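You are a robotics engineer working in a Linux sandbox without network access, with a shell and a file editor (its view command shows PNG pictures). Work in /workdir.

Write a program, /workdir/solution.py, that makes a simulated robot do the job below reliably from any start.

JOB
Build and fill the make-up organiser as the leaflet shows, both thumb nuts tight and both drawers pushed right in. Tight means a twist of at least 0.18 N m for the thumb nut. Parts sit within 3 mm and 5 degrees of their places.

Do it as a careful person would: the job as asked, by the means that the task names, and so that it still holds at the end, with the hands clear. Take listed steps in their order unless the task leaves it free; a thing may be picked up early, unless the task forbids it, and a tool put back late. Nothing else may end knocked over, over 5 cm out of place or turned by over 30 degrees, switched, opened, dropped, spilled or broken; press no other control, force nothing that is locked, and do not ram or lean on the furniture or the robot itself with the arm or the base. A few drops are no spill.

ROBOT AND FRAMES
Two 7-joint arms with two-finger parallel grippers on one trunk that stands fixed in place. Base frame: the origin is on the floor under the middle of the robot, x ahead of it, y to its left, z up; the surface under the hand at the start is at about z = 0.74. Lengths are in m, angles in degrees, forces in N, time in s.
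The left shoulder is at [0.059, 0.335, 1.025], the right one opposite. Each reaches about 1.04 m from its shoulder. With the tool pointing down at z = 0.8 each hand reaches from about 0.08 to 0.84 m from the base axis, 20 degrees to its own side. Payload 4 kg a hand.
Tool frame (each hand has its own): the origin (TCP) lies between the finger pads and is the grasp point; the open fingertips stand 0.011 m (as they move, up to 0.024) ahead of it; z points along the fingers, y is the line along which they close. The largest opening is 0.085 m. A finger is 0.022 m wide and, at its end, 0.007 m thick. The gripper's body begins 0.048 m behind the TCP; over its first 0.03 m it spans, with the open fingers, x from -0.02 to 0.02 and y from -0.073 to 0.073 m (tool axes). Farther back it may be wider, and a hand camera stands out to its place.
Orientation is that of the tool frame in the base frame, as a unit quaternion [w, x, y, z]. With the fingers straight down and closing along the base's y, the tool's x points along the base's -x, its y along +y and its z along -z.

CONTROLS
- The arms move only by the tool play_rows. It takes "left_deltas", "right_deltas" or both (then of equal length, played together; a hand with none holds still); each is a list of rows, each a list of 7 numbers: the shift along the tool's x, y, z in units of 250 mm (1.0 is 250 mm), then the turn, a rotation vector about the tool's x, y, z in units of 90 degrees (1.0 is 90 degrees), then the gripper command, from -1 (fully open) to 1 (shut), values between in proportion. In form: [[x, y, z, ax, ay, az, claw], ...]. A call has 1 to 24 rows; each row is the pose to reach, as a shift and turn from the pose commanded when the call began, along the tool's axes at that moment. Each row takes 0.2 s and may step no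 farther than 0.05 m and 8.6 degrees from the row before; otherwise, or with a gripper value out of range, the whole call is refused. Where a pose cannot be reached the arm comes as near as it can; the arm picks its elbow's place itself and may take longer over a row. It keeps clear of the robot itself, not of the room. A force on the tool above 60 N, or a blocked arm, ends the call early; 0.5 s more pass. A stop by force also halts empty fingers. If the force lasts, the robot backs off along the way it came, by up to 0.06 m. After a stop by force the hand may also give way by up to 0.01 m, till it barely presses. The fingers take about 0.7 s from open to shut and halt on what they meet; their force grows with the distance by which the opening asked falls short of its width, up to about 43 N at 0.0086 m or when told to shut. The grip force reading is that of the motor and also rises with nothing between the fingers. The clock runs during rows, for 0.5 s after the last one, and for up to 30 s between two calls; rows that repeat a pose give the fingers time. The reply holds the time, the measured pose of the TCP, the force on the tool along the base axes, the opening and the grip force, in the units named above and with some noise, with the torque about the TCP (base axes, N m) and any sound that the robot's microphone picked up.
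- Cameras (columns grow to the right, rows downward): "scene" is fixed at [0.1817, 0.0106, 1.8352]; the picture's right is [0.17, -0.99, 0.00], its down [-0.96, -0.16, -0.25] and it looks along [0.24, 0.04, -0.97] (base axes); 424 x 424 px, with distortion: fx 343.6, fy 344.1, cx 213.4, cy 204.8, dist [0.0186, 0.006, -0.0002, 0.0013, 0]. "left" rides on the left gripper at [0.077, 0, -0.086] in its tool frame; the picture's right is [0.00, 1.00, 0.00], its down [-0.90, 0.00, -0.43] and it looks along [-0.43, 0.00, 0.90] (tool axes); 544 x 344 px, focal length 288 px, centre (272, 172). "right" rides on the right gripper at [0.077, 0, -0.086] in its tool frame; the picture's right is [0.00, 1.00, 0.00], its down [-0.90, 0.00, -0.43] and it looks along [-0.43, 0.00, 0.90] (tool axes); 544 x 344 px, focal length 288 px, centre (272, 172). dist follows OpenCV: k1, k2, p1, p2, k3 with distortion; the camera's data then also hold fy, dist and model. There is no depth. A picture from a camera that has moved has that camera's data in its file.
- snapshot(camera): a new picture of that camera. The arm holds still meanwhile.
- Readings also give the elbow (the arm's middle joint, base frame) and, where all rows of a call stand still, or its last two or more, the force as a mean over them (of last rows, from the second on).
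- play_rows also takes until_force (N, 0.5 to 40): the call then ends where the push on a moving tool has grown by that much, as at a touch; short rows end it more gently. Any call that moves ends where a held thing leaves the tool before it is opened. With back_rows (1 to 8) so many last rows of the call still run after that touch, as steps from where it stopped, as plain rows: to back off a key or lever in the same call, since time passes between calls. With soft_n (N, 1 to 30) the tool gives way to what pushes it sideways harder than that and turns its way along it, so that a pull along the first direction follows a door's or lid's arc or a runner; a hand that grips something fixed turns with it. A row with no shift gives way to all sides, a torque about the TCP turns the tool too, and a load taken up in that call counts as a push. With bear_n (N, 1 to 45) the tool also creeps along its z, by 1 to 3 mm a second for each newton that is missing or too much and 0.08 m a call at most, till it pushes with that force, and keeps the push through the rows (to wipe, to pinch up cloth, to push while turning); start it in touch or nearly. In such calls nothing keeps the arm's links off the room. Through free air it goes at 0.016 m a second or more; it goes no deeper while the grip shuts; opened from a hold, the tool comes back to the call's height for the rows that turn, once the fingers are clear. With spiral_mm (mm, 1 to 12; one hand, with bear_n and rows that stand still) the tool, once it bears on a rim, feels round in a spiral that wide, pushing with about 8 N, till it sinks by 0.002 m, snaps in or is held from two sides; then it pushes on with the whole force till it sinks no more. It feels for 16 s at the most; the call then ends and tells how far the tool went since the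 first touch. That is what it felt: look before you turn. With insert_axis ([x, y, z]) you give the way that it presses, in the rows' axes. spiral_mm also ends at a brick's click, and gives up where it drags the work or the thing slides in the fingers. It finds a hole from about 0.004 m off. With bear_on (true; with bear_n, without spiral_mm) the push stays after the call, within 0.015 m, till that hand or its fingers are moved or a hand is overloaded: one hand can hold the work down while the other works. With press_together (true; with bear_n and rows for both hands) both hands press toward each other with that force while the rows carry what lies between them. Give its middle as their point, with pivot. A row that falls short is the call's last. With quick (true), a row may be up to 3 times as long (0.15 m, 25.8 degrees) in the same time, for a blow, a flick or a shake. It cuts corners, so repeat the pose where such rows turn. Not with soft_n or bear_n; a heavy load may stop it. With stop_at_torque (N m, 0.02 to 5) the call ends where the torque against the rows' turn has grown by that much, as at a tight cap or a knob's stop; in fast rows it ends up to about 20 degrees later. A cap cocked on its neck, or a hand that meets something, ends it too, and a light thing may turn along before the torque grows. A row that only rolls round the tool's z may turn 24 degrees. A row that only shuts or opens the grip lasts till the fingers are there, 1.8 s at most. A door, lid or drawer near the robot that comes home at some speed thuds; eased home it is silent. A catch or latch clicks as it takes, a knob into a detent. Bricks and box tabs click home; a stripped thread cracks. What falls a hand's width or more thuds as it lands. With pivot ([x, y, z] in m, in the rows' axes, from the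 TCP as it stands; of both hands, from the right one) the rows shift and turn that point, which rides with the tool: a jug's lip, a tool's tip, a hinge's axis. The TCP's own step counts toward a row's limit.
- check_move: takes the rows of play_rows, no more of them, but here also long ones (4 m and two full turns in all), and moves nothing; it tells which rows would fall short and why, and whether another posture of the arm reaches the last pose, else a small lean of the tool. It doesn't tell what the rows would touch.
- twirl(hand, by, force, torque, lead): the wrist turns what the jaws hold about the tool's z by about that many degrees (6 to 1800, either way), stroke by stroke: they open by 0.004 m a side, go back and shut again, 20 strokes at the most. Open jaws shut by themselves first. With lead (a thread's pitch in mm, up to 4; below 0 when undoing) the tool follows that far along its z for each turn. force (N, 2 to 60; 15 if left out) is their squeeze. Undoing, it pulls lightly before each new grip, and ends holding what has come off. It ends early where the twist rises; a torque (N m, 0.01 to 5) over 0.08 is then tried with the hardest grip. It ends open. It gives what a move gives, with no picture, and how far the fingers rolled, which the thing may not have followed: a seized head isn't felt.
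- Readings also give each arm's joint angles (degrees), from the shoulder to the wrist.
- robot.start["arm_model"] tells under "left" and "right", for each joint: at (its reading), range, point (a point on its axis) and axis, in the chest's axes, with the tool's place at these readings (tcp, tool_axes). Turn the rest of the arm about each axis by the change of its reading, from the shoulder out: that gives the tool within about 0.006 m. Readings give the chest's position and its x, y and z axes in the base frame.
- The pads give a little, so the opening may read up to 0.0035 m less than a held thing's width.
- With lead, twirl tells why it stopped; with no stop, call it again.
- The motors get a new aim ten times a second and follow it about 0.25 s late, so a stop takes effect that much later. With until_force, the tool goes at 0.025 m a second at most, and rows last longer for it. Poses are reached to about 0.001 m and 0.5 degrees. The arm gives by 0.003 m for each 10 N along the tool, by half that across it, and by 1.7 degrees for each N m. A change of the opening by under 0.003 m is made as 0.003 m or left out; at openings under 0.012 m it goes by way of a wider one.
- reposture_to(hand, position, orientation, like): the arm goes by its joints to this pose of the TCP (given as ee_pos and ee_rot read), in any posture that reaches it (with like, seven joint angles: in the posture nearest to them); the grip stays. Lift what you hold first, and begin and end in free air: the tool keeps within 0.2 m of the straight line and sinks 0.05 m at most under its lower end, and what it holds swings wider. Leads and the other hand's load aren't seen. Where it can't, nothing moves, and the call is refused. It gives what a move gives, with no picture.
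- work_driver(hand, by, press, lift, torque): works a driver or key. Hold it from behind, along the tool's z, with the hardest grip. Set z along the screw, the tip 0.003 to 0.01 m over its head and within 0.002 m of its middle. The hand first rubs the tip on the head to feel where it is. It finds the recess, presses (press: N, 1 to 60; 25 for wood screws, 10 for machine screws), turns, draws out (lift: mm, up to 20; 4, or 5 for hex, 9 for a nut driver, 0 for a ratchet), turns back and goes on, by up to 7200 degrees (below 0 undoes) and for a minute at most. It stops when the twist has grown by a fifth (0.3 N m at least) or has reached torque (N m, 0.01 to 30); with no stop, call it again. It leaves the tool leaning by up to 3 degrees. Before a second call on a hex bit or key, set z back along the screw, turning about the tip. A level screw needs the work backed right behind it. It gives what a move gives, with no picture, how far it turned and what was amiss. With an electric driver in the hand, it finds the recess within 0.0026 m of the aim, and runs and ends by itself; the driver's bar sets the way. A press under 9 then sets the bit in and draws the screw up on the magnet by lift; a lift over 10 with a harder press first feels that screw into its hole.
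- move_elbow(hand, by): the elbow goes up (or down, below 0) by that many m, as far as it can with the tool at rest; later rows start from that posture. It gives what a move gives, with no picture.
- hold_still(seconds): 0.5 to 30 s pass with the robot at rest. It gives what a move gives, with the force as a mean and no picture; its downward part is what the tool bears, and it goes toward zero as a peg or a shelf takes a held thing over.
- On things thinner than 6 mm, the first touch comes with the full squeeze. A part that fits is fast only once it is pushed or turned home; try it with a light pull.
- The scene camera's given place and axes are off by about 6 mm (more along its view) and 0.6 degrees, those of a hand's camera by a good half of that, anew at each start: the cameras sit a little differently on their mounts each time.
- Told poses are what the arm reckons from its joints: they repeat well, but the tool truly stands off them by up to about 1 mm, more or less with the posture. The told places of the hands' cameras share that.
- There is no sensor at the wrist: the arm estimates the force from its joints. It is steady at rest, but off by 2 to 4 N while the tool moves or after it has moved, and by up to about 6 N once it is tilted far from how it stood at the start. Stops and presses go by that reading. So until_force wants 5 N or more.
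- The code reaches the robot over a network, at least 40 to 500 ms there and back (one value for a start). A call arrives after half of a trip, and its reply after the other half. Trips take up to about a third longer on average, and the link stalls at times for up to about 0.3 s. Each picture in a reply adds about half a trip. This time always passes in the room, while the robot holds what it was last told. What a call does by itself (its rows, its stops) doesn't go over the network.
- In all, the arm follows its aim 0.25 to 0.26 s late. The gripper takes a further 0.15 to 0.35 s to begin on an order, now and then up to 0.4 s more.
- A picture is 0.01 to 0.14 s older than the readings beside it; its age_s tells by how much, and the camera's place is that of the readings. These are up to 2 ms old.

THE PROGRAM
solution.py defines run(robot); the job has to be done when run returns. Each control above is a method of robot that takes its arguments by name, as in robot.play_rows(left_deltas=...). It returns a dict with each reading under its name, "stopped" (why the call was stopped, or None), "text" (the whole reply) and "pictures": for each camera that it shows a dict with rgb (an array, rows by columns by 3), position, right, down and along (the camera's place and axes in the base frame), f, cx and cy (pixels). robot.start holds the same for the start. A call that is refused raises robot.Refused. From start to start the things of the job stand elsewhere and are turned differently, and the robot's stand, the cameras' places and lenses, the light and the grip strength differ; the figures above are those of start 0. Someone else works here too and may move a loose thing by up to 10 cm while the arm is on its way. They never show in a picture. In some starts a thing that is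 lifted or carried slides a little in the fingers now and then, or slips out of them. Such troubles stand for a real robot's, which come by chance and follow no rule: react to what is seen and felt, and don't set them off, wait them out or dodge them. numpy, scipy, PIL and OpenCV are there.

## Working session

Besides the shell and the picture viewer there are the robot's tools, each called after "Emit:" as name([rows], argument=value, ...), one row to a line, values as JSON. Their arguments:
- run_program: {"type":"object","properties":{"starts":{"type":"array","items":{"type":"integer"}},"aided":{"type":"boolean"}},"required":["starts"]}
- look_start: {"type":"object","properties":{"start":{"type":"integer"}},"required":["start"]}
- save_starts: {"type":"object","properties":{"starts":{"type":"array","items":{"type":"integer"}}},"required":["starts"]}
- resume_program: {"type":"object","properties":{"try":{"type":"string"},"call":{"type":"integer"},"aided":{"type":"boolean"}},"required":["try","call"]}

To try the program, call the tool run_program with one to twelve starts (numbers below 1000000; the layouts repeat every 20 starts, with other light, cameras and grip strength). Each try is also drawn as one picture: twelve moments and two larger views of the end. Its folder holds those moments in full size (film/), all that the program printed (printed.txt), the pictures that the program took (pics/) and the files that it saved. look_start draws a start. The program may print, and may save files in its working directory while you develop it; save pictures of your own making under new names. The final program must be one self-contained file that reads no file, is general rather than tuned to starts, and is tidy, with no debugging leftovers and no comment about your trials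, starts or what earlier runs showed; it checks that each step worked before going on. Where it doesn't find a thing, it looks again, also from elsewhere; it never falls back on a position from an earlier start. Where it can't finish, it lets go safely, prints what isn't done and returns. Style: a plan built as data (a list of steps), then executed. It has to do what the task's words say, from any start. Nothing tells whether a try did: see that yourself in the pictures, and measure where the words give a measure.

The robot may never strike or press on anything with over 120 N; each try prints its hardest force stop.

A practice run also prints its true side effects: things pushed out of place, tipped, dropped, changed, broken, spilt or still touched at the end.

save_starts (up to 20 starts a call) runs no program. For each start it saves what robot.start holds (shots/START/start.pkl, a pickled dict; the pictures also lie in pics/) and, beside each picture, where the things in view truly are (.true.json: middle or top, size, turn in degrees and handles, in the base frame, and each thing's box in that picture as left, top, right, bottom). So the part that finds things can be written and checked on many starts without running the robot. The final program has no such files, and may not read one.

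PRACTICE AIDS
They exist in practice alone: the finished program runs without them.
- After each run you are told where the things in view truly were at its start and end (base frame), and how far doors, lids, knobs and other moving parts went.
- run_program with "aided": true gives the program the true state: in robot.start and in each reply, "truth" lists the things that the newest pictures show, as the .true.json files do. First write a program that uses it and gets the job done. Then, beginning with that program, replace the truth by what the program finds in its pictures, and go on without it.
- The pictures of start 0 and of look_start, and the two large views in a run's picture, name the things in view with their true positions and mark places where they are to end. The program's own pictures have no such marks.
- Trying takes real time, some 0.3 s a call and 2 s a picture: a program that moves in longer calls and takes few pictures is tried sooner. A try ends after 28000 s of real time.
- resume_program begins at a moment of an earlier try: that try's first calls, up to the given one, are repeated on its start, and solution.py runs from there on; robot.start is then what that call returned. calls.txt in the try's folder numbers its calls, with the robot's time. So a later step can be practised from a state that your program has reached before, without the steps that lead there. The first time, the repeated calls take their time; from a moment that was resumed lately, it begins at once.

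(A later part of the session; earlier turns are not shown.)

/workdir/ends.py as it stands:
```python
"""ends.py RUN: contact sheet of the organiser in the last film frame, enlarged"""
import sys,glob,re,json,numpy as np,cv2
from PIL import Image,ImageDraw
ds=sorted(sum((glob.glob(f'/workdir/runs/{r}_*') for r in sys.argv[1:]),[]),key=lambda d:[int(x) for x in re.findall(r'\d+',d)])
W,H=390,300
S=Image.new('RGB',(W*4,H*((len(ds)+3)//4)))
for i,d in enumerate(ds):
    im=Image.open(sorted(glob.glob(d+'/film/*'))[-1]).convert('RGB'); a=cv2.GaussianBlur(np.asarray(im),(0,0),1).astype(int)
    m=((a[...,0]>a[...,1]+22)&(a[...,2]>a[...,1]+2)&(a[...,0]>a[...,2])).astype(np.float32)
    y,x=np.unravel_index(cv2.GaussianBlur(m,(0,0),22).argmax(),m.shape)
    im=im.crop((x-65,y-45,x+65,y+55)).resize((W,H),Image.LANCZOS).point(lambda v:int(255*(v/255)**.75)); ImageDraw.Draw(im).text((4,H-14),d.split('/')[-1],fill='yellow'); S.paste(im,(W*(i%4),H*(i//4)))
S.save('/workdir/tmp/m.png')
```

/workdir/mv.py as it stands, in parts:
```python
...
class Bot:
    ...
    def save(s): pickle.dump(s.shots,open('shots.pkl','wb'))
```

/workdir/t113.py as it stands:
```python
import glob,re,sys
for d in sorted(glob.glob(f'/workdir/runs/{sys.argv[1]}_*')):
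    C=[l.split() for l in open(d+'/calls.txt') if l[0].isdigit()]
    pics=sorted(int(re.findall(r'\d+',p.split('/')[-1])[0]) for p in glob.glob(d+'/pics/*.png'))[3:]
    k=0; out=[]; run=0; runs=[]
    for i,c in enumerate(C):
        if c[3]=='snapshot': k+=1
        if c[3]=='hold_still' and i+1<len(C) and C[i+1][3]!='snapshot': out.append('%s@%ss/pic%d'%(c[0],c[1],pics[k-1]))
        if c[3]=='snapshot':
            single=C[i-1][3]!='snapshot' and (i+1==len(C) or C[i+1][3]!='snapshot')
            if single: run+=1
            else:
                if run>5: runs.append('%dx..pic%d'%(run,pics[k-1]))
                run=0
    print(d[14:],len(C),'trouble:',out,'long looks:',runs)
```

Emit:
run_program(starts=[141,143,145,146,147,151,155,158,159,162,164,169])

```text
start 141: the program ran to its end; ended at 1465 s after 689 calls; force stops 0; side effects: none; picture: runs/049_start141/film.png
truly, at the start (base frame, m): organiser base middle [0.599, 0.084, 0.777], turned 105.0 degrees; stepped wall panel middle [0.648, 0.439, 0.789], turned -118.0 degrees; stepped wall panel middle [0.628, 0.402, 0.789], turned -118.0 degrees; stepped wall panel middle [0.608, 0.365, 0.789], turned -118.0 degrees; stepped wall panel middle [0.588, 0.328, 0.789], turned -118.0 degrees; slotted divider middle [0.516, -0.144, 0.785], turned 176.0 degrees; mirror panel middle [0.513, -0.188, 0.837], turned 176.0 degrees; deck board middle [0.395, 0.11, 0.753], turned -85.0 degrees; small drawer middle [0.453, 0.369, 0.759], turned -154.0 degrees; brush cup middle [0.437, -0.275, 0.789], turned -94.0 degrees; small drawer middle [0.412, 0.506, 0.759], turned -35.0 degrees; brush cup middle [0.639, -0.262, 0.789], turned -158.0 degrees; lipstick middle [0.582, -0.354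, 0.781], turned -108.0 degrees; lipstick middle [0.549, -0.286, 0.781], turned -87.0 degrees; lipstick middle [0.448, -0.342, 0.781], turned -86.0 degrees; thumb nut middle [0.378, -0.237, 0.746], turned 46.0 degrees
truly, at the end (base frame, m): organiser base middle [0.599, 0.084, 0.777], turned 105.0 degrees; stepped wall panel middle [0.632, -0.04, 0.79], turned 105.0 degrees; stepped wall panel middle [0.609, 0.043, 0.79], turned 105.0 degrees; stepped wall panel middle [0.586, 0.125, 0.79], turned 105.0 degrees; stepped wall panel middle [0.563, 0.208, 0.79], turned 105.0 degrees; slotted divider middle [0.591, 0.082, 0.793], turned 105.0 degrees; mirror panel middle [0.549, 0.071, 0.845], turned 105.0 degrees; deck board middle [0.629, 0.093, 0.799], turned -75.0 degrees; small drawer middle [0.651, 0.009, 0.775], turned 105.0 degrees; brush cup middle [0.593, -0.007, 0.805], turned -75.0 degrees; small drawer middle [0.606, 0.175, 0.775], turned 105.0 degrees; brush cup middle [0.548, 0.16, 0.805], turned -74.0 degrees; lipstick middle [0.636, 0.066, 0.789], turned -75.0 degrees; lipstick middle [0.629, 0.093, 0.789], turned -75.0 degrees; lipstick middle [0.622, 0.118, 0.789], turned -75.0 degrees; thumb nut middle [0.669, -0.054, 0.808], turned 37.0 degrees

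start 143: the program ran to its end; ended at 1450 s after 693 calls; force stops 0; side effects: none; picture: runs/049_start143/film.png
truly, at the start (base frame, m): organiser base middle [0.594, -0.019, 0.777], turned -104.0 degrees; stepped wall panel middle [0.591, 0.342, 0.789], turned -72.0 degrees; stepped wall panel middle [0.604, 0.302, 0.789], turned -72.0 degrees; stepped wall panel middle [0.617, 0.262, 0.789], turned -72.0 degrees; stepped wall panel middle [0.63, 0.222, 0.789], turned -72.0 degrees; slotted divider middle [0.57, -0.255, 0.785], turned -180.0 degrees; mirror panel middle [0.57, -0.299, 0.837], turned -180.0 degrees; deck board middle [0.381, -0.064, 0.753], turned -92.0 degrees; small drawer middle [0.462, 0.319, 0.759], turned -110.0 degrees; brush cup middle [0.402, -0.458, 0.789], turned -68.0 degrees; small drawer middle [0.574, 0.494, 0.759], turned -147.0 degrees; brush cup middle [0.616, -0.385, 0.789], turned -137.0 degrees; lipstick middle [0.422, -0.362, 0.781], turned -58.0 degrees; lipstick middle [0.538, -0.394, 0.781], turned -70.0 degrees; lipstick middle [0.489, -0.362, 0.781], turned -96.0 degrees; thumb nut middle [0.367, -0.324, 0.746], turned -106.0 degrees
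truly, at the end (base frame, m): organiser base middle [0.594, -0.019, 0.777], turned -104.0 degrees; stepped wall panel middle [0.627, 0.106, 0.79], turned -104.0 degrees; stepped wall panel middle [0.606, 0.022, 0.79], turned -104.0 degrees; stepped wall panel middle [0.585, -0.061, 0.79], turned -104.0 degrees; stepped wall panel middle [0.564, -0.145, 0.79], turned -104.0 degrees; slotted divider middle [0.603, -0.021, 0.794], turned 76.0 degrees; mirror panel middle [0.645, -0.032, 0.845], turned -104.0 degrees; deck board middle [0.564, -0.011, 0.799], turned -104.0 degrees; small drawer middle [0.586, 0.072, 0.775], turned -104.0 degrees; brush cup middle [0.603, -0.11, 0.805], turned -104.0 degrees; small drawer middle [0.544, -0.095, 0.775], turned -104.0 degrees; brush cup middle [0.645, 0.057, 0.805], turned -104.0 degrees; lipstick middle [0.571, 0.015, 0.789], turned -14.0 degrees; lipstick middle [0.565, -0.011, 0.789], turned -14.0 degrees; lipstick middle [0.558, -0.038, 0.789], turned -14.0 degrees; thumb nut middle [0.527, -0.159, 0.808], turned -114.0 degrees

start 145: the program ran to its end; ended at 1462 s after 691 calls; force stops 0; side effects: none; picture: runs/049_start145/film.png
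truly, at the start (base frame, m): organiser base middle [0.649, 0.168, 0.777], turned -68.0 degrees; stepped wall panel middle [0.622, 0.585, 0.789], turned -87.0 degrees; stepped wall panel middle [0.624, 0.543, 0.789], turned -87.0 degrees; stepped wall panel middle [0.626, 0.501, 0.789], turned -87.0 degrees; stepped wall panel middle [0.629, 0.459, 0.789], turned -87.0 degrees; slotted divider middle [0.659, -0.059, 0.785], turned 176.0 degrees; mirror panel middle [0.656, -0.103, 0.837], turned 176.0 degrees; deck board middle [0.45, 0.185, 0.753], turned -95.0 degrees; small drawer middle [0.504, 0.459, 0.759], turned -87.0 degrees; brush cup middle [0.721, -0.321, 0.789], turned 37.0 degrees; small drawer middle [0.473, 0.571, 0.759], turned -92.0 degrees; brush cup middle [0.817, -0.223, 0.789], turned 118.0 degrees; lipstick middle [0.428, -0.182, 0.781], turned -90.0 degrees; lipstick middle [0.669, -0.187, 0.781], turned -104.0 degrees; lipstick middle [0.521, -0.201, 0.781], turned -64.0 degrees; thumb nut middle [0.587, -0.193, 0.746], turned 49.0 degrees
truly, at the end (base frame, m): organiser base middle [0.649, 0.168, 0.777], turned -68.0 degrees; stepped wall panel middle [0.603, 0.288, 0.79], turned -68.0 degrees; stepped wall panel middle [0.634, 0.208, 0.79], turned -68.0 degrees; stepped wall panel middle [0.666, 0.128, 0.79], turned -68.0 degrees; stepped wall panel middle [0.697, 0.049, 0.79], turned -68.0 degrees; slotted divider middle [0.657, 0.171, 0.793], turned 112.0 degrees; mirror panel middle [0.697, 0.187, 0.845], turned -68.0 degrees; deck board middle [0.62, 0.157, 0.799], turned -69.0 degrees; small drawer middle [0.652, 0.077, 0.775], turned -68.0 degrees; brush cup middle [0.645, 0.258, 0.805], turned 112.0 degrees; small drawer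 middle [0.589, 0.237, 0.775], turned -68.0 degrees; brush cup middle [0.708, 0.099, 0.805], turned 111.0 degrees; lipstick middle [0.61, 0.182, 0.789], turned -68.0 degrees; lipstick middle [0.62, 0.157, 0.789], turned 21.0 degrees; lipstick middle [0.63, 0.132, 0.789], turned -68.0 degrees; thumb nut middle [0.564, 0.298, 0.808], turned -168.0 degrees

start 146: the program ran to its end; ended at 1698 s after 768 calls; force stops 0; side effects: none; picture: runs/049_start146/film.png
truly, at the start (base frame, m): organiser base middle [0.686, 0.127, 0.777], turned -82.0 degrees; stepped wall panel middle [0.652, 0.489, 0.789], turned -99.0 degrees; stepped wall panel middle [0.646, 0.447, 0.789], turned -99.0 degrees; stepped wall panel middle [0.639, 0.406, 0.789], turned -99.0 degrees; stepped wall panel middle [0.632, 0.365, 0.789], turned -99.0 degrees; slotted divider middle [0.644, -0.104, 0.785], turned 173.0 degrees; mirror panel middle [0.639, -0.147, 0.837], turned 173.0 degrees; deck board middle [0.516, 0.115, 0.753], turned -97.0 degrees; small drawer middle [0.51, 0.447, 0.759], turned -15.0 degrees; brush cup middle [0.505, -0.418, 0.789], turned -24.0 degrees; small drawer middle [0.59, 0.606, 0.759], turned -150.0 degrees; brush cup middle [0.771, -0.318, 0.789], turned -121.0 degrees; lipstick middle [0.513, -0.288, 0.781], turned -70.0 degrees; lipstick middle [0.591, -0.213, 0.781], turned -104.0 degrees; lipstick middle [0.613, -0.296, 0.781], turned -68.0 degrees; thumb nut middle [0.662, -0.23, 0.746], turned 114.0 degrees
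truly, at the end (base frame, m): organiser base middle [0.686, 0.127, 0.777], turned -82.0 degrees; stepped wall panel middle [0.669, 0.255, 0.79], turned -82.0 degrees; stepped wall panel middle [0.681, 0.17, 0.79], turned -82.0 degrees; stepped wall panel middle [0.693, 0.085, 0.79], turned -82.0 degrees; stepped wall panel middle [0.705, -0.001, 0.79], turned -82.0 degrees; slotted divider middle [0.694, 0.128, 0.794], turned 98.0 degrees; mirror panel middle [0.738, 0.134, 0.845], turned -82.0 degrees; deck board middle [0.656, 0.123, 0.799], turned -82.0 degrees; small drawer middle [0.668, 0.038, 0.775], turned -82.0 degrees; brush cup middle [0.705, 0.216, 0.805], turned -82.0 degrees; small drawer middle [0.644, 0.207, 0.775], turned -82.0 degrees; brush cup middle [0.728, 0.046, 0.805], turned -83.0 degrees; lipstick middle [0.652, 0.15, 0.789], turned 8.0 degrees; lipstick middle [0.656, 0.123, 0.789], turned -82.0 degrees; lipstick middle [0.659, 0.096, 0.789], turned 98.0 degrees; thumb nut middle [0.676, -0.028, 0.808], turned 104.0 degrees

start 147: the program ran to its end; ended at 2891 s after 1024 calls; force stops 0; side effects: none; picture: runs/049_start147/film.png
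truly, at the start (base frame, m): organiser base middle [0.488, 0.0, 0.777], turned 93.0 degrees; stepped wall panel middle [0.525, 0.392, 0.789], turned -110.0 degrees; stepped wall panel middle [0.511, 0.353, 0.789], turned -110.0 degrees; stepped wall panel middle [0.497, 0.313, 0.789], turned -110.0 degrees; stepped wall panel middle [0.483, 0.274, 0.789], turned -110.0 degrees; slotted divider middle [0.415, -0.249, 0.785], turned 177.0 degrees; mirror panel middle [0.413, -0.293, 0.837], turned 177.0 degrees; deck board middle [0.32, -0.021, 0.753], turned -78.0 degrees; small drawer middle [0.344, 0.228, 0.759], turned 85.0 degrees; brush cup middle [0.382, -0.548, 0.789], turned 81.0 degrees; brush cup middle [0.495, -0.506, 0.789], turned 29.0 degrees; lipstick middle [0.271, -0.409, 0.781], turned -52.0 degrees; lipstick middle [0.477, -0.411, 0.781], turned -108.0 degrees; lipstick middle [0.404, -0.399, 0.781], turned -99.0 degrees; thumb nut middle [0.616, -0.334, 0.746], turned 163.0 degrees; thumb nut middle [0.522, -0.412, 0.746], turned -124.0 degrees
truly, at the end (base frame, m): organiser base middle [0.488, 0.0, 0.777], turned 93.0 degrees; stepped wall panel middle [0.512, -0.115, 0.797], turned 91.0 degrees; stepped wall panel middle [0.511, -0.029, 0.797], turned 91.0 degrees; stepped wall panel middle [0.51, 0.057, 0.797], turned 91.0 degrees; stepped wall panel middle [0.509, 0.143, 0.797], turned 91.0 degrees; slotted divider middle [0.503, 0.014, 0.801], turned 91.0 degrees; mirror panel middle [0.459, 0.013, 0.852], turned 91.0 degrees; deck board middle [0.321, -0.018, 0.753], turned -78.0 degrees; small drawer middle [0.344, 0.228, 0.759], turned 85.0 degrees; brush cup middle [0.382, -0.548, 0.789], turned 81.0 degrees; small drawer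 middle [0.321, 0.382, 0.759], turned 147.0 degrees; brush cup middle [0.495, -0.506, 0.789], turned 29.0 degrees; lipstick middle [0.271, -0.409, 0.781], turned -52.0 degrees; lipstick middle [0.477, -0.411, 0.781], turned -108.0 degrees; lipstick middle [0.404, -0.399, 0.781], turned -99.0 degrees; thumb nut middle [0.616, -0.334, 0.746], turned 163.0 degrees
Stopped: the base is nowhere to be seen. Not done: deck, thumb nut 1, thumb nut 2, drawer 1, drawer 2, cup 1, cup 2, red lipstick, orange lipstick, black lipstick

start 151: the program ran to its end; ended at 1630 s after 665 calls; force stops 0; side effects: none; picture: runs/049_start151/film.png
truly, at the start (base frame, m): organiser base middle [0.474, 0.161, 0.777], turned -95.0 degrees; stepped wall panel middle [0.497, 0.524, 0.789], turned -92.0 degrees; stepped wall panel middle [0.495, 0.482, 0.789], turned -92.0 degrees; stepped wall panel middle [0.494, 0.44, 0.789], turned -92.0 degrees; stepped wall panel middle [0.492, 0.398, 0.789], turned -92.0 degrees; slotted divider middle [0.473, -0.075, 0.785], turned -177.0 degrees; mirror panel middle [0.476, -0.119, 0.837], turned -177.0 degrees; deck board middle [0.297, 0.175, 0.753], turned -90.0 degrees; small drawer middle [0.336, 0.439, 0.759], turned 179.0 degrees; brush cup middle [0.637, -0.299, 0.789], turned 127.0 degrees; small drawer middle [0.515, 0.65, 0.759], turned 158.0 degrees; brush cup middle [0.73, -0.174, 0.789], turned 164.0 degrees; lipstick middle [0.349, -0.268, 0.781], turned -72.0 degrees; lipstick middle [0.377, -0.183, 0.781], turned -85.0 degrees; lipstick middle [0.423, -0.305, 0.781], turned -77.0 degrees; thumb nut middle [0.275, -0.045, 0.746], turned 130.0 degrees
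truly, at the end (base frame, m): organiser base middle [0.474, 0.161, 0.777], turned -95.0 degrees; stepped wall panel middle [0.487, 0.289, 0.79], turned -96.0 degrees; stepped wall panel middle [0.479, 0.203, 0.79], turned -96.0 degrees; stepped wall panel middle [0.471, 0.118, 0.79], turned -96.0 degrees; stepped wall panel middle [0.463, 0.032, 0.79], turned -95.0 degrees; slotted divider middle [0.482, 0.16, 0.793], turned -95.0 degrees; mirror panel middle [0.526, 0.155, 0.845], turned -95.0 degrees; deck board middle [0.443, 0.164, 0.799], turned -95.0 degrees; small drawer middle [0.435, 0.079, 0.775], turned -95.0 degrees; brush cup middle [0.513, 0.243, 0.805], turned 85.0 degrees; small drawer middle [0.451, 0.249, 0.775], turned -95.0 degrees; brush cup middle [0.496, 0.072, 0.805], turned -95.0 degrees; lipstick middle [0.446, 0.191, 0.789], turned -5.0 degrees; lipstick middle [0.443, 0.164, 0.789], turned -95.0 degrees; lipstick middle [0.441, 0.137, 0.789], turned -5.0 degrees; thumb nut middle [0.457, 0.315, 0.808], turned 166.0 degrees

start 155: the program ran to its end; ended at 1775 s after 751 calls; force stops 0; side effects: none; picture: runs/049_start155/film.png
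truly, at the start (base frame, m): organiser base middle [0.668, -0.037, 0.777], turned 85.0 degrees; stepped wall panel middle [0.7, 0.335, 0.789], turned -65.0 degrees; stepped wall panel middle [0.718, 0.297, 0.789], turned -65.0 degrees; stepped wall panel middle [0.736, 0.258, 0.789], turned -65.0 degrees; stepped wall panel middle [0.754, 0.22, 0.789], turned -65.0 degrees; slotted divider middle [0.602, -0.258, 0.785], turned -180.0 degrees; mirror panel middle [0.602, -0.302, 0.837], turned -180.0 degrees; deck board middle [0.451, -0.035, 0.753], turned -83.0 degrees; small drawer middle [0.531, 0.284, 0.759], turned -103.0 degrees; brush cup middle [0.561, -0.514, 0.789], turned 20.0 degrees; small drawer middle [0.474, 0.433, 0.759], turned -76.0 degrees; brush cup middle [0.837, -0.502, 0.789], turned 110.0 degrees; lipstick middle [0.433, -0.39, 0.781], turned -53.0 degrees; lipstick middle [0.503, -0.369, 0.781], turned -83.0 degrees; lipstick middle [0.465, -0.337, 0.781], turned -66.0 degrees; thumb nut middle [0.591, -0.386, 0.746], turned -24.0 degrees
truly, at the end (base frame, m): organiser base middle [0.668, -0.037, 0.777], turned 85.0 degrees; stepped wall panel middle [0.664, -0.08, 0.79], turned 85.0 degrees; stepped wall panel middle [0.671, 0.005, 0.79], turned 85.0 degrees; stepped wall panel middle [0.657, -0.166, 0.79], turned 86.0 degrees; stepped wall panel middle [0.677, 0.091, 0.79], turned 86.0 degrees; slotted divider middle [0.66, -0.037, 0.793], turned 85.0 degrees; mirror panel middle [0.617, -0.034, 0.845], turned 86.0 degrees; deck board middle [0.7, -0.04, 0.799], turned -95.0 degrees; small drawer middle [0.706, 0.046, 0.775], turned 85.0 degrees; brush cup middle [0.631, -0.121, 0.805], turned 85.0 degrees; brush cup middle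 [0.644, 0.05, 0.805], turned 86.0 degrees; lipstick middle [0.697, -0.067, 0.789], turned -4.0 degrees; lipstick middle [0.7, -0.039, 0.789], turned -94.0 degrees; lipstick middle [0.702, -0.012, 0.789], turned -95.0 degrees; thumb nut middle [0.687, -0.191, 0.808], turned -33.0 degrees; thumb nut middle [0.711, 0.112, 0.808], turned -24.0 degrees

start 158: the program ran to its end; ended at 1512 s after 667 calls; force stops 0; side effects: none; picture: runs/049_start158/film.png
truly, at the start (base frame, m): organiser base middle [0.568, 0.033, 0.777], turned -93.0 degrees; stepped wall panel middle [0.666, 0.434, 0.789], turned -89.0 degrees; stepped wall panel middle [0.667, 0.392, 0.789], turned -89.0 degrees; stepped wall panel middle [0.668, 0.35, 0.789], turned -89.0 degrees; stepped wall panel middle [0.669, 0.308, 0.789], turned -89.0 degrees; slotted divider middle [0.513, -0.197, 0.785], turned 173.0 degrees; mirror panel middle [0.508, -0.24, 0.837], turned 173.0 degrees; deck board middle [0.442, 0.038, 0.753], turned -90.0 degrees; small drawer middle [0.504, 0.314, 0.759], turned -85.0 degrees; brush cup middle [0.601, -0.327, 0.789], turned -78.0 degrees; small drawer middle [0.432, 0.462, 0.759], turned 18.0 degrees; brush cup middle [0.691, 0.051, 0.789], turned 81.0 degrees; lipstick middle [0.381, -0.304, 0.781], turned -76.0 degrees; lipstick middle [0.545, -0.362, 0.781], turned -120.0 degrees; lipstick middle [0.555, -0.403, 0.781], turned -75.0 degrees; thumb nut middle [0.441, -0.317, 0.746], turned 70.0 degrees
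truly, at the end (base frame, m): organiser base middle [0.568, 0.033, 0.777], turned -93.0 degrees; stepped wall panel middle [0.575, 0.162, 0.79], turned -93.0 degrees; stepped wall panel middle [0.571, 0.076, 0.79], turned -93.0 degrees; stepped wall panel middle [0.567, -0.009, 0.79], turned -93.0 degrees; stepped wall panel middle [0.563, -0.095, 0.79], turned -93.0 degrees; slotted divider middle [0.576, 0.033, 0.794], turned 87.0 degrees; mirror panel middle [0.62, 0.031, 0.845], turned -93.0 degrees; deck board middle [0.537, 0.035, 0.799], turned -93.0 degrees; small drawer middle [0.541, 0.121, 0.775], turned -93.0 degrees; brush cup middle [0.603, 0.118, 0.805], turned -93.0 degrees; small drawer middle [0.533, -0.052, 0.775], turned -93.0 degrees; brush cup middle [0.594, -0.054, 0.805], turned 88.0 degrees; lipstick middle [0.539, 0.062, 0.789], turned -3.0 degrees; lipstick middle [0.537, 0.035, 0.789], turned -93.0 degrees; lipstick middle [0.536, 0.008, 0.789], turned -3.0 degrees; thumb nut middle [0.544, 0.187, 0.808], turned 88.0 degrees

start 159: the program ran to its end; ended at 1551 s after 698 calls; force stops 0; side effects: none; picture: runs/049_start159/film.png
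truly, at the start (base frame, m): organiser base middle [0.614, 0.147, 0.777], turned -102.0 degrees; stepped wall panel middle [0.616, 0.503, 0.789], turned -69.0 degrees; stepped wall panel middle [0.631, 0.464, 0.789], turned -69.0 degrees; stepped wall panel middle [0.646, 0.425, 0.789], turned -69.0 degrees; stepped wall panel middle [0.661, 0.386, 0.789], turned -69.0 degrees; slotted divider middle [0.539, -0.109, 0.785], turned 177.0 degrees; mirror panel middle [0.537, -0.153, 0.837], turned 177.0 degrees; deck board middle [0.417, 0.101, 0.753], turned -94.0 degrees; small drawer middle [0.415, 0.358, 0.759], turned -9.0 degrees; brush cup middle [0.688, -0.263, 0.789], turned -118.0 degrees; small drawer middle [0.504, 0.503, 0.759], turned -88.0 degrees; brush cup middle [0.654, -0.361, 0.789], turned -139.0 degrees; lipstick middle [0.56, -0.274, 0.781], turned -66.0 degrees; lipstick middle [0.435, -0.218, 0.781], turned -61.0 degrees; lipstick middle [0.385, -0.215, 0.781], turned -104.0 degrees; thumb nut middle [0.362, -0.157, 0.746], turned 110.0 degrees
truly, at the end (base frame, m): organiser base middle [0.614, 0.147, 0.777], turned -102.0 degrees; stepped wall panel middle [0.641, 0.273, 0.79], turned -102.0 degrees; stepped wall panel middle [0.623, 0.189, 0.79], turned -102.0 degrees; stepped wall panel middle [0.606, 0.105, 0.79], turned -102.0 degrees; slotted divider middle [0.622, 0.145, 0.793], turned -102.0 degrees; mirror panel middle [0.665, 0.136, 0.845], turned -102.0 degrees; deck board middle [0.583, 0.153, 0.799], turned -102.0 degrees; small drawer middle [0.566, 0.069, 0.775], turned -102.0 degrees; brush cup middle [0.626, 0.056, 0.805], turned -102.0 degrees; small drawer middle [0.601, 0.237, 0.775], turned -102.0 degrees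; lipstick middle [0.589, 0.179, 0.789], turned -12.0 degrees; lipstick middle [0.584, 0.153, 0.789], turned -12.0 degrees; lipstick middle [0.578, 0.126, 0.789], turned -102.0 degrees; thumb nut middle [0.614, 0.302, 0.808], turned 137.0 degrees

start 162: the program ran to its end; ended at 1837 s after 767 calls; force stops 0; side effects: none; picture: runs/049_start162/film.png
truly, at the start (base frame, m): organiser base middle [0.532, 0.052, 0.777], turned -90.0 degrees; stepped wall panel middle [0.631, 0.476, 0.789], turned -81.0 degrees; stepped wall panel middle [0.637, 0.435, 0.789], turned -81.0 degrees; stepped wall panel middle [0.644, 0.393, 0.789], turned -81.0 degrees; stepped wall panel middle [0.65, 0.352, 0.789], turned -81.0 degrees; slotted divider middle [0.5, -0.153, 0.785], turned -180.0 degrees; mirror panel middle [0.5, -0.197, 0.837], turned -180.0 degrees; deck board middle [0.335, 0.126, 0.753], turned -89.0 degrees; small drawer middle [0.496, 0.343, 0.759], turned -49.0 degrees; brush cup middle [0.702, -0.27, 0.789], turned -32.0 degrees; small drawer middle [0.357, 0.433, 0.759], turned 150.0 degrees; brush cup middle [0.514, -0.288, 0.789], turned -27.0 degrees; lipstick middle [0.367, -0.343, 0.781], turned -64.0 degrees; lipstick middle [0.41, -0.241, 0.781], turned -86.0 degrees; lipstick middle [0.489, -0.359, 0.781], turned -86.0 degrees; thumb nut middle [0.343, -0.238, 0.746], turned -25.0 degrees
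truly, at the end (base frame, m): organiser base middle [0.532, 0.052, 0.777], turned -90.0 degrees; stepped wall panel middle [0.534, 0.181, 0.79], turned -90.0 degrees; stepped wall panel middle [0.533, 0.095, 0.79], turned -90.0 degrees; stepped wall panel middle [0.533, 0.009, 0.79], turned -91.0 degrees; stepped wall panel middle [0.532, -0.077, 0.79], turned -90.0 degrees; slotted divider middle [0.54, 0.052, 0.793], turned 90.0 degrees; mirror panel middle [0.584, 0.052, 0.845], turned -90.0 degrees; deck board middle [0.501, 0.053, 0.799], turned -90.0 degrees; small drawer middle [0.502, 0.138, 0.775], turned -90.0 degrees; brush cup middle [0.561, -0.033, 0.805], turned -90.0 degrees; small drawer middle [0.501, -0.033, 0.775], turned -90.0 degrees; brush cup middle [0.562, 0.137, 0.805], turned -90.0 degrees; lipstick middle [0.501, 0.079, 0.789], turned 0.0 degrees; lipstick middle [0.501, 0.052, 0.789], turned -90.0 degrees; lipstick middle [0.5, 0.026, 0.789], turned 180.0 degrees; thumb nut middle [0.501, 0.204, 0.808], turned 0.0 degrees

start 164: the program ran to its end; ended at 1829 s after 693 calls; force stops 0; side effects: none; picture: runs/049_start164/film.png
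truly, at the start (base frame, m): organiser base middle [0.469, 0.204, 0.777], turned -83.0 degrees; stepped wall panel middle [0.561, 0.555, 0.789], turned -77.0 degrees; stepped wall panel middle [0.571, 0.514, 0.789], turned -77.0 degrees; stepped wall panel middle [0.58, 0.473, 0.789], turned -77.0 degrees; stepped wall panel middle [0.59, 0.433, 0.789], turned -77.0 degrees; slotted divider middle [0.436, -0.046, 0.785], turned -175.0 degrees; mirror panel middle [0.439, -0.09, 0.837], turned -175.0 degrees; deck board middle [0.298, 0.187, 0.753], turned -88.0 degrees; small drawer middle [0.319, 0.444, 0.759], turned -85.0 degrees; brush cup middle [0.454, -0.241, 0.789], turned -32.0 degrees; small drawer middle [0.337, 0.66, 0.759], turned 44.0 degrees; brush cup middle [0.576, -0.218, 0.789], turned -165.0 degrees; lipstick middle [0.231, -0.169, 0.781], turned -114.0 degrees; lipstick middle [0.376, -0.182, 0.781], turned -93.0 degrees; lipstick middle [0.329, -0.232, 0.781], turned -52.0 degrees; thumb nut middle [0.43, -0.149, 0.746], turned 4.0 degrees
truly, at the end (base frame, m): organiser base middle [0.469, 0.204, 0.777], turned -83.0 degrees; stepped wall panel middle [0.455, 0.332, 0.79], turned -83.0 degrees; stepped wall panel middle [0.465, 0.247, 0.79], turned -83.0 degrees; stepped wall panel middle [0.476, 0.162, 0.79], turned -83.0 degrees; stepped wall panel middle [0.486, 0.076, 0.79], turned -83.0 degrees; slotted divider middle [0.478, 0.205, 0.794], turned -83.0 degrees; mirror panel middle [0.521, 0.211, 0.845], turned -83.0 degrees; deck board middle [0.439, 0.201, 0.799], turned -83.0 degrees; small drawer middle [0.449, 0.116, 0.775], turned -83.0 degrees; brush cup middle [0.489, 0.294, 0.805], turned -83.0 degrees; small drawer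 middle [0.429, 0.286, 0.775], turned -83.0 degrees; brush cup middle [0.509, 0.122, 0.805], turned -83.0 degrees; lipstick middle [0.435, 0.227, 0.789], turned -83.0 degrees; lipstick middle [0.439, 0.201, 0.789], turned -83.0 degrees; lipstick middle [0.442, 0.174, 0.789], turned 7.0 degrees; thumb nut middle [0.42, 0.351, 0.808], turned 33.0 degrees

start 169: the program ran to its end; ended at 1845 s after 802 calls; force stops 0; side effects: none; picture: runs/049_start169/film.png
truly, at the start (base frame, m): organiser base middle [0.514, 0.072, 0.777], turned -99.0 degrees; stepped wall panel middle [0.556, 0.425, 0.789], turned -83.0 degrees; stepped wall panel middle [0.562, 0.383, 0.789], turned -83.0 degrees; stepped wall panel middle [0.567, 0.341, 0.789], turned -83.0 degrees; stepped wall panel middle [0.573, 0.3, 0.789], turned -83.0 degrees; slotted divider middle [0.524, -0.153, 0.785], turned -179.0 degrees; mirror panel middle [0.525, -0.197, 0.837], turned -179.0 degrees; deck board middle [0.349, 0.09, 0.753], turned -87.0 degrees; small drawer middle [0.428, 0.401, 0.759], turned 113.0 degrees; brush cup middle [0.456, -0.469, 0.789], turned 26.0 degrees; small drawer middle [0.536, 0.518, 0.759], turned 78.0 degrees; brush cup middle [0.687, -0.276, 0.789], turned -29.0 degrees; lipstick middle [0.536, -0.373, 0.781], turned -95.0 degrees; lipstick middle [0.446, -0.254, 0.781], turned -100.0 degrees; lipstick middle [0.482, -0.31, 0.781], turned -85.0 degrees; thumb nut middle [0.313, -0.18, 0.746], turned 58.0 degrees
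truly, at the end (base frame, m): organiser base middle [0.514, 0.072, 0.777], turned -99.0 degrees; stepped wall panel middle [0.535, 0.2, 0.79], turned -99.0 degrees; stepped wall panel middle [0.522, 0.114, 0.79], turned -98.0 degrees; stepped wall panel middle [0.509, 0.029, 0.79], turned -99.0 degrees; stepped wall panel middle [0.496, -0.056, 0.79], turned -98.0 degrees; slotted divider middle [0.523, 0.071, 0.794], turned 81.0 degrees; mirror panel middle [0.566, 0.064, 0.845], turned -99.0 degrees; deck board middle [0.484, 0.077, 0.799], turned 81.0 degrees; small drawer middle [0.471, -0.009, 0.775], turned -99.0 degrees; brush cup middle [0.557, 0.153, 0.805], turned 82.0 degrees; small drawer middle [0.497, 0.162, 0.775], turned -99.0 degrees; brush cup middle [0.532, -0.017, 0.805], turned 82.0 degrees; lipstick middle [0.488, 0.103, 0.789], turned -8.0 degrees; lipstick middle [0.484, 0.076, 0.789], turned -99.0 degrees; lipstick middle [0.48, 0.049, 0.789], turned -9.0 degrees; thumb nut middle [0.507, 0.227, 0.808], turned 85.0 degrees
```

```bash
cd /workdir; python t113.py 049; python - <<'E'
import glob,re
from PIL import Image,ImageDraw
num=lambda p:int(re.findall(r'\d+',p.split('/')[-1])[0])
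ps=[p for p in sorted(glob.glob('/workdir/runs/049_start147/pics/*.png'),key=num) if 285<=num(p)][:36]
W,H=272,172
S=Image.new('RGB',(W*6,H*6))
for j,p in enumerate(ps):
    im=Image.open(p).convert('RGB').resize((W,H),Image.LANCZOS); ImageDraw.Draw(im).text((4,H-14),p.split('/')[-1],fill='yellow'); S.paste(im,(W*(j%6),H*(j//6)))
S.save('/workdir/tmp/m.png')
E
```

```text
049_start141 689 trouble: [] long looks: ['21x..pic112', '12x..pic450', '8x..pic502']
049_start143 693 trouble: [] long looks: ['21x..pic113', '8x..pic429', '15x..pic510']
049_start145 691 trouble: [] long looks: ['21x..pic116', '7x..pic265', '8x..pic451', '8x..pic504']
049_start146 768 trouble: ['297@568.3s/pic334'] long looks: ['21x..pic115', '7x..pic266', '10x..pic381', '7x..pic458', '8x..pic515', '8x..pic568', '7x..pic812']
049_start147 1024 trouble: ['86@210.2s/pic106', '315@633.8s/pic354', '347@700.9s/pic387', '386@784.8s/pic426', '452@937.9s/pic497', '486@1057.6s/pic535', '522@1185.1s/pic573', '558@1311.7s/pic611', '592@1428.0s/pic646', '626@1544.5s/pic682', '659@1656.8s/pic716', '695@1775.8s/pic753', '730@1899.4s/pic789', '764@2014.7s/pic824', '800@2140.0s/pic861', '836@2267.3s/pic898', '872@2390.9s/pic935', '908@2513.8s/pic972', '942@2628.2s/pic1007', '976@2745.5s/pic1042', '1010@2862.8s/pic1077'] long looks: ['29x..pic152', '30x..pic496']
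049_start151 665 trouble: [] long looks: ['21x..pic117', '8x..pic425', '8x..pic480']
049_start155 751 trouble: [] long looks: ['25x..pic135', '12x..pic475', '12x..pic554', '7x..pic626']
049_start158 667 trouble: [] long looks: ['21x..pic111', '8x..pic425', '8x..pic478']
049_start159 698 trouble: [] long looks: ['21x..pic116', '15x..pic459', '8x..pic511']
049_start162 767 trouble: ['652@1603.5s/pic706', '689@1674.5s/pic744'] long looks: ['21x..pic112', '8x..pic432', '8x..pic486', '23x..pic805']
049_start164 693 trouble: [] long looks: ['21x..pic117', '20x..pic395', '8x..pic453', '8x..pic508']
049_start169 802 trouble: ['444@1201.6s/pic493'] long looks: ['21x..pic119', '9x..pic441', '33x..pic609']
```

View /workdir/tmp/m.png

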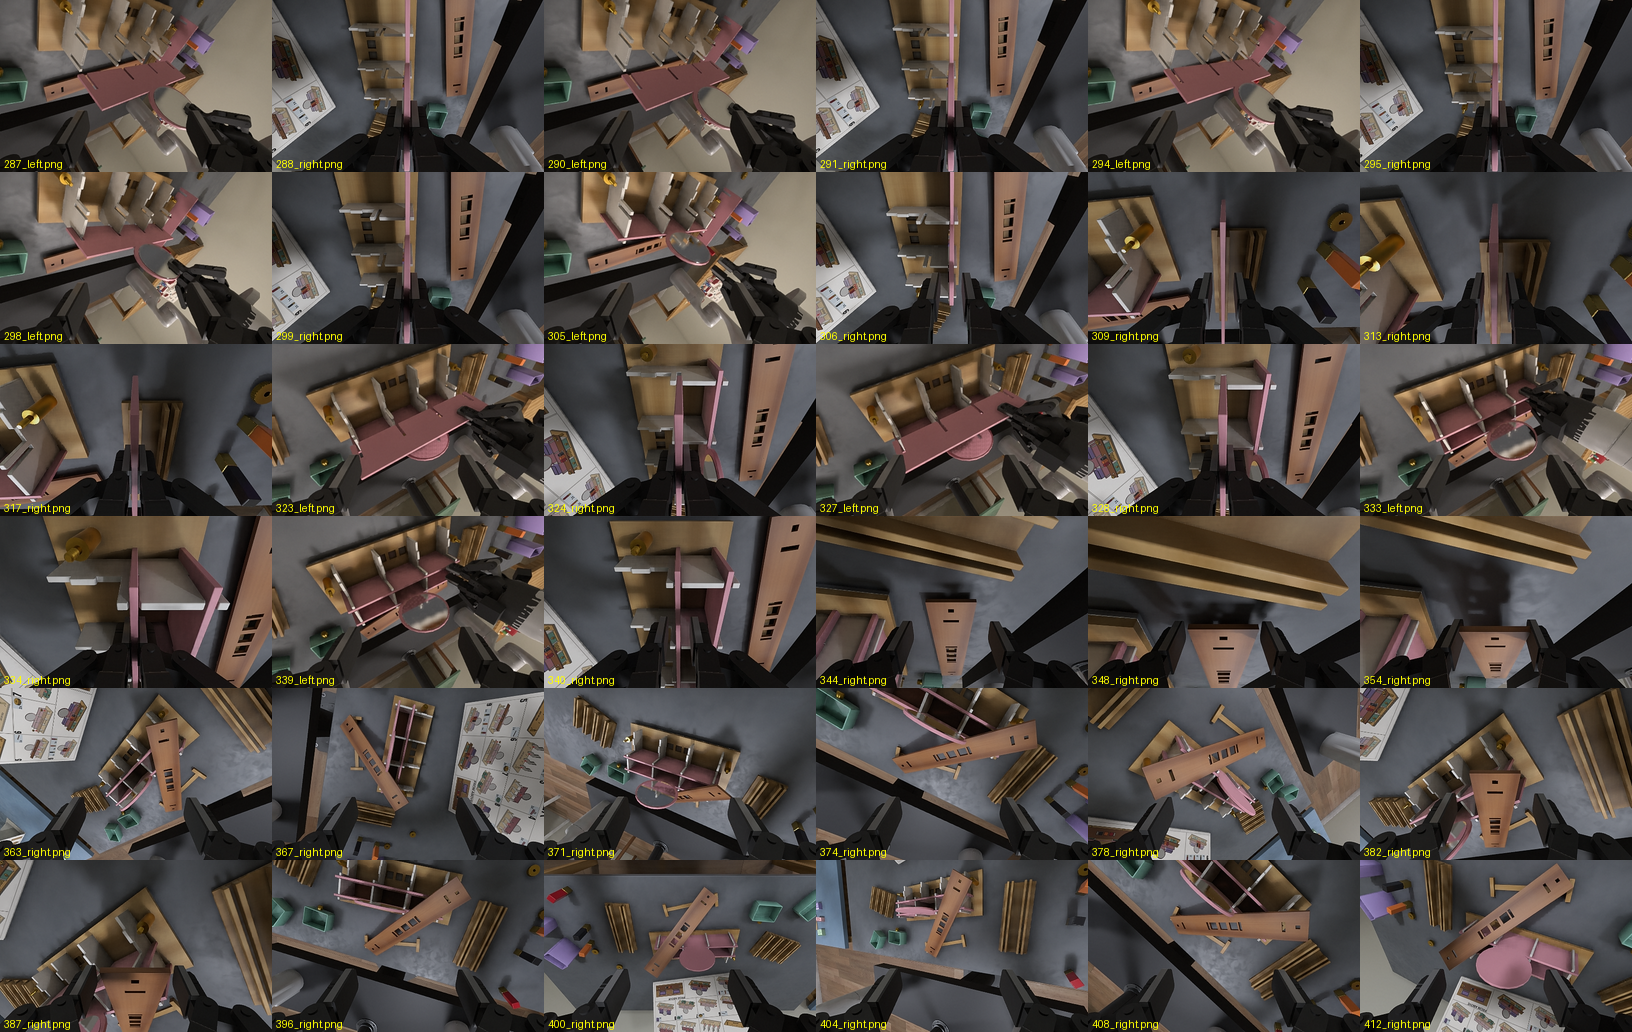

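```bash
cd /workdir && cmp solution.py tmp/final_049.py && echo same && wc solution.py && python ends.py 049 && cp tmp/m.png tmp/m_ends049.png && python pp.py 049_start147 420 500 6 0.5 && ls -la tmp/*.png | tail -5; cat pp.py
```

```text
same
  2882  17551 147371 solution.py
-rw-r--r-- 1 agent agent 4006674 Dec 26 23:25 tmp/m2.png
-rw-r--r-- 1 agent agent 2493246 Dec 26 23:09 tmp/m3.png
-rw-r--r-- 1 agent agent 1199304 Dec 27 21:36 tmp/m_ends049.png
-rw-r--r-- 1 agent agent 3162270 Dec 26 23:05 tmp/scenes0.png
-rw-r--r-- 1 agent agent 1921983 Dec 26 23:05 tmp/scenes1.png
"""pp.py RUN_startN from to [cols] [scale]: program pictures in a range"""
import sys,glob,re
from PIL import Image,ImageDraw
d='/workdir/runs/'+sys.argv[1]; a,b=int(sys.argv[2]),int(sys.argv[3]); n=int(sys.argv[4]) if len(sys.argv)>4 else 4; s=float(sys.argv[5]) if len(sys.argv)>5 else .75
W,H=int(544*s),int(344*s)
num=lambda p:int(re.findall(r'\d+',p.split('/')[-1])[0])
ps=[p for p in sorted(glob.glob(d+'/pics/*.png'),key=num) if a<=num(p)<=b]
S=Image.new('RGB',(W*n,H*((len(ps)+n-1)//n)))
for j,p in enumerate(ps):
    im=Image.open(p).convert('RGB').resize((W,H),Image.LANCZOS); ImageDraw.Draw(im).text((4,H-14),p.split('/')[-1],fill='yellow'); S.paste(im,(W*(j%n),H*(j//n)))
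S.save('/workdir/tmp/m.png')
```

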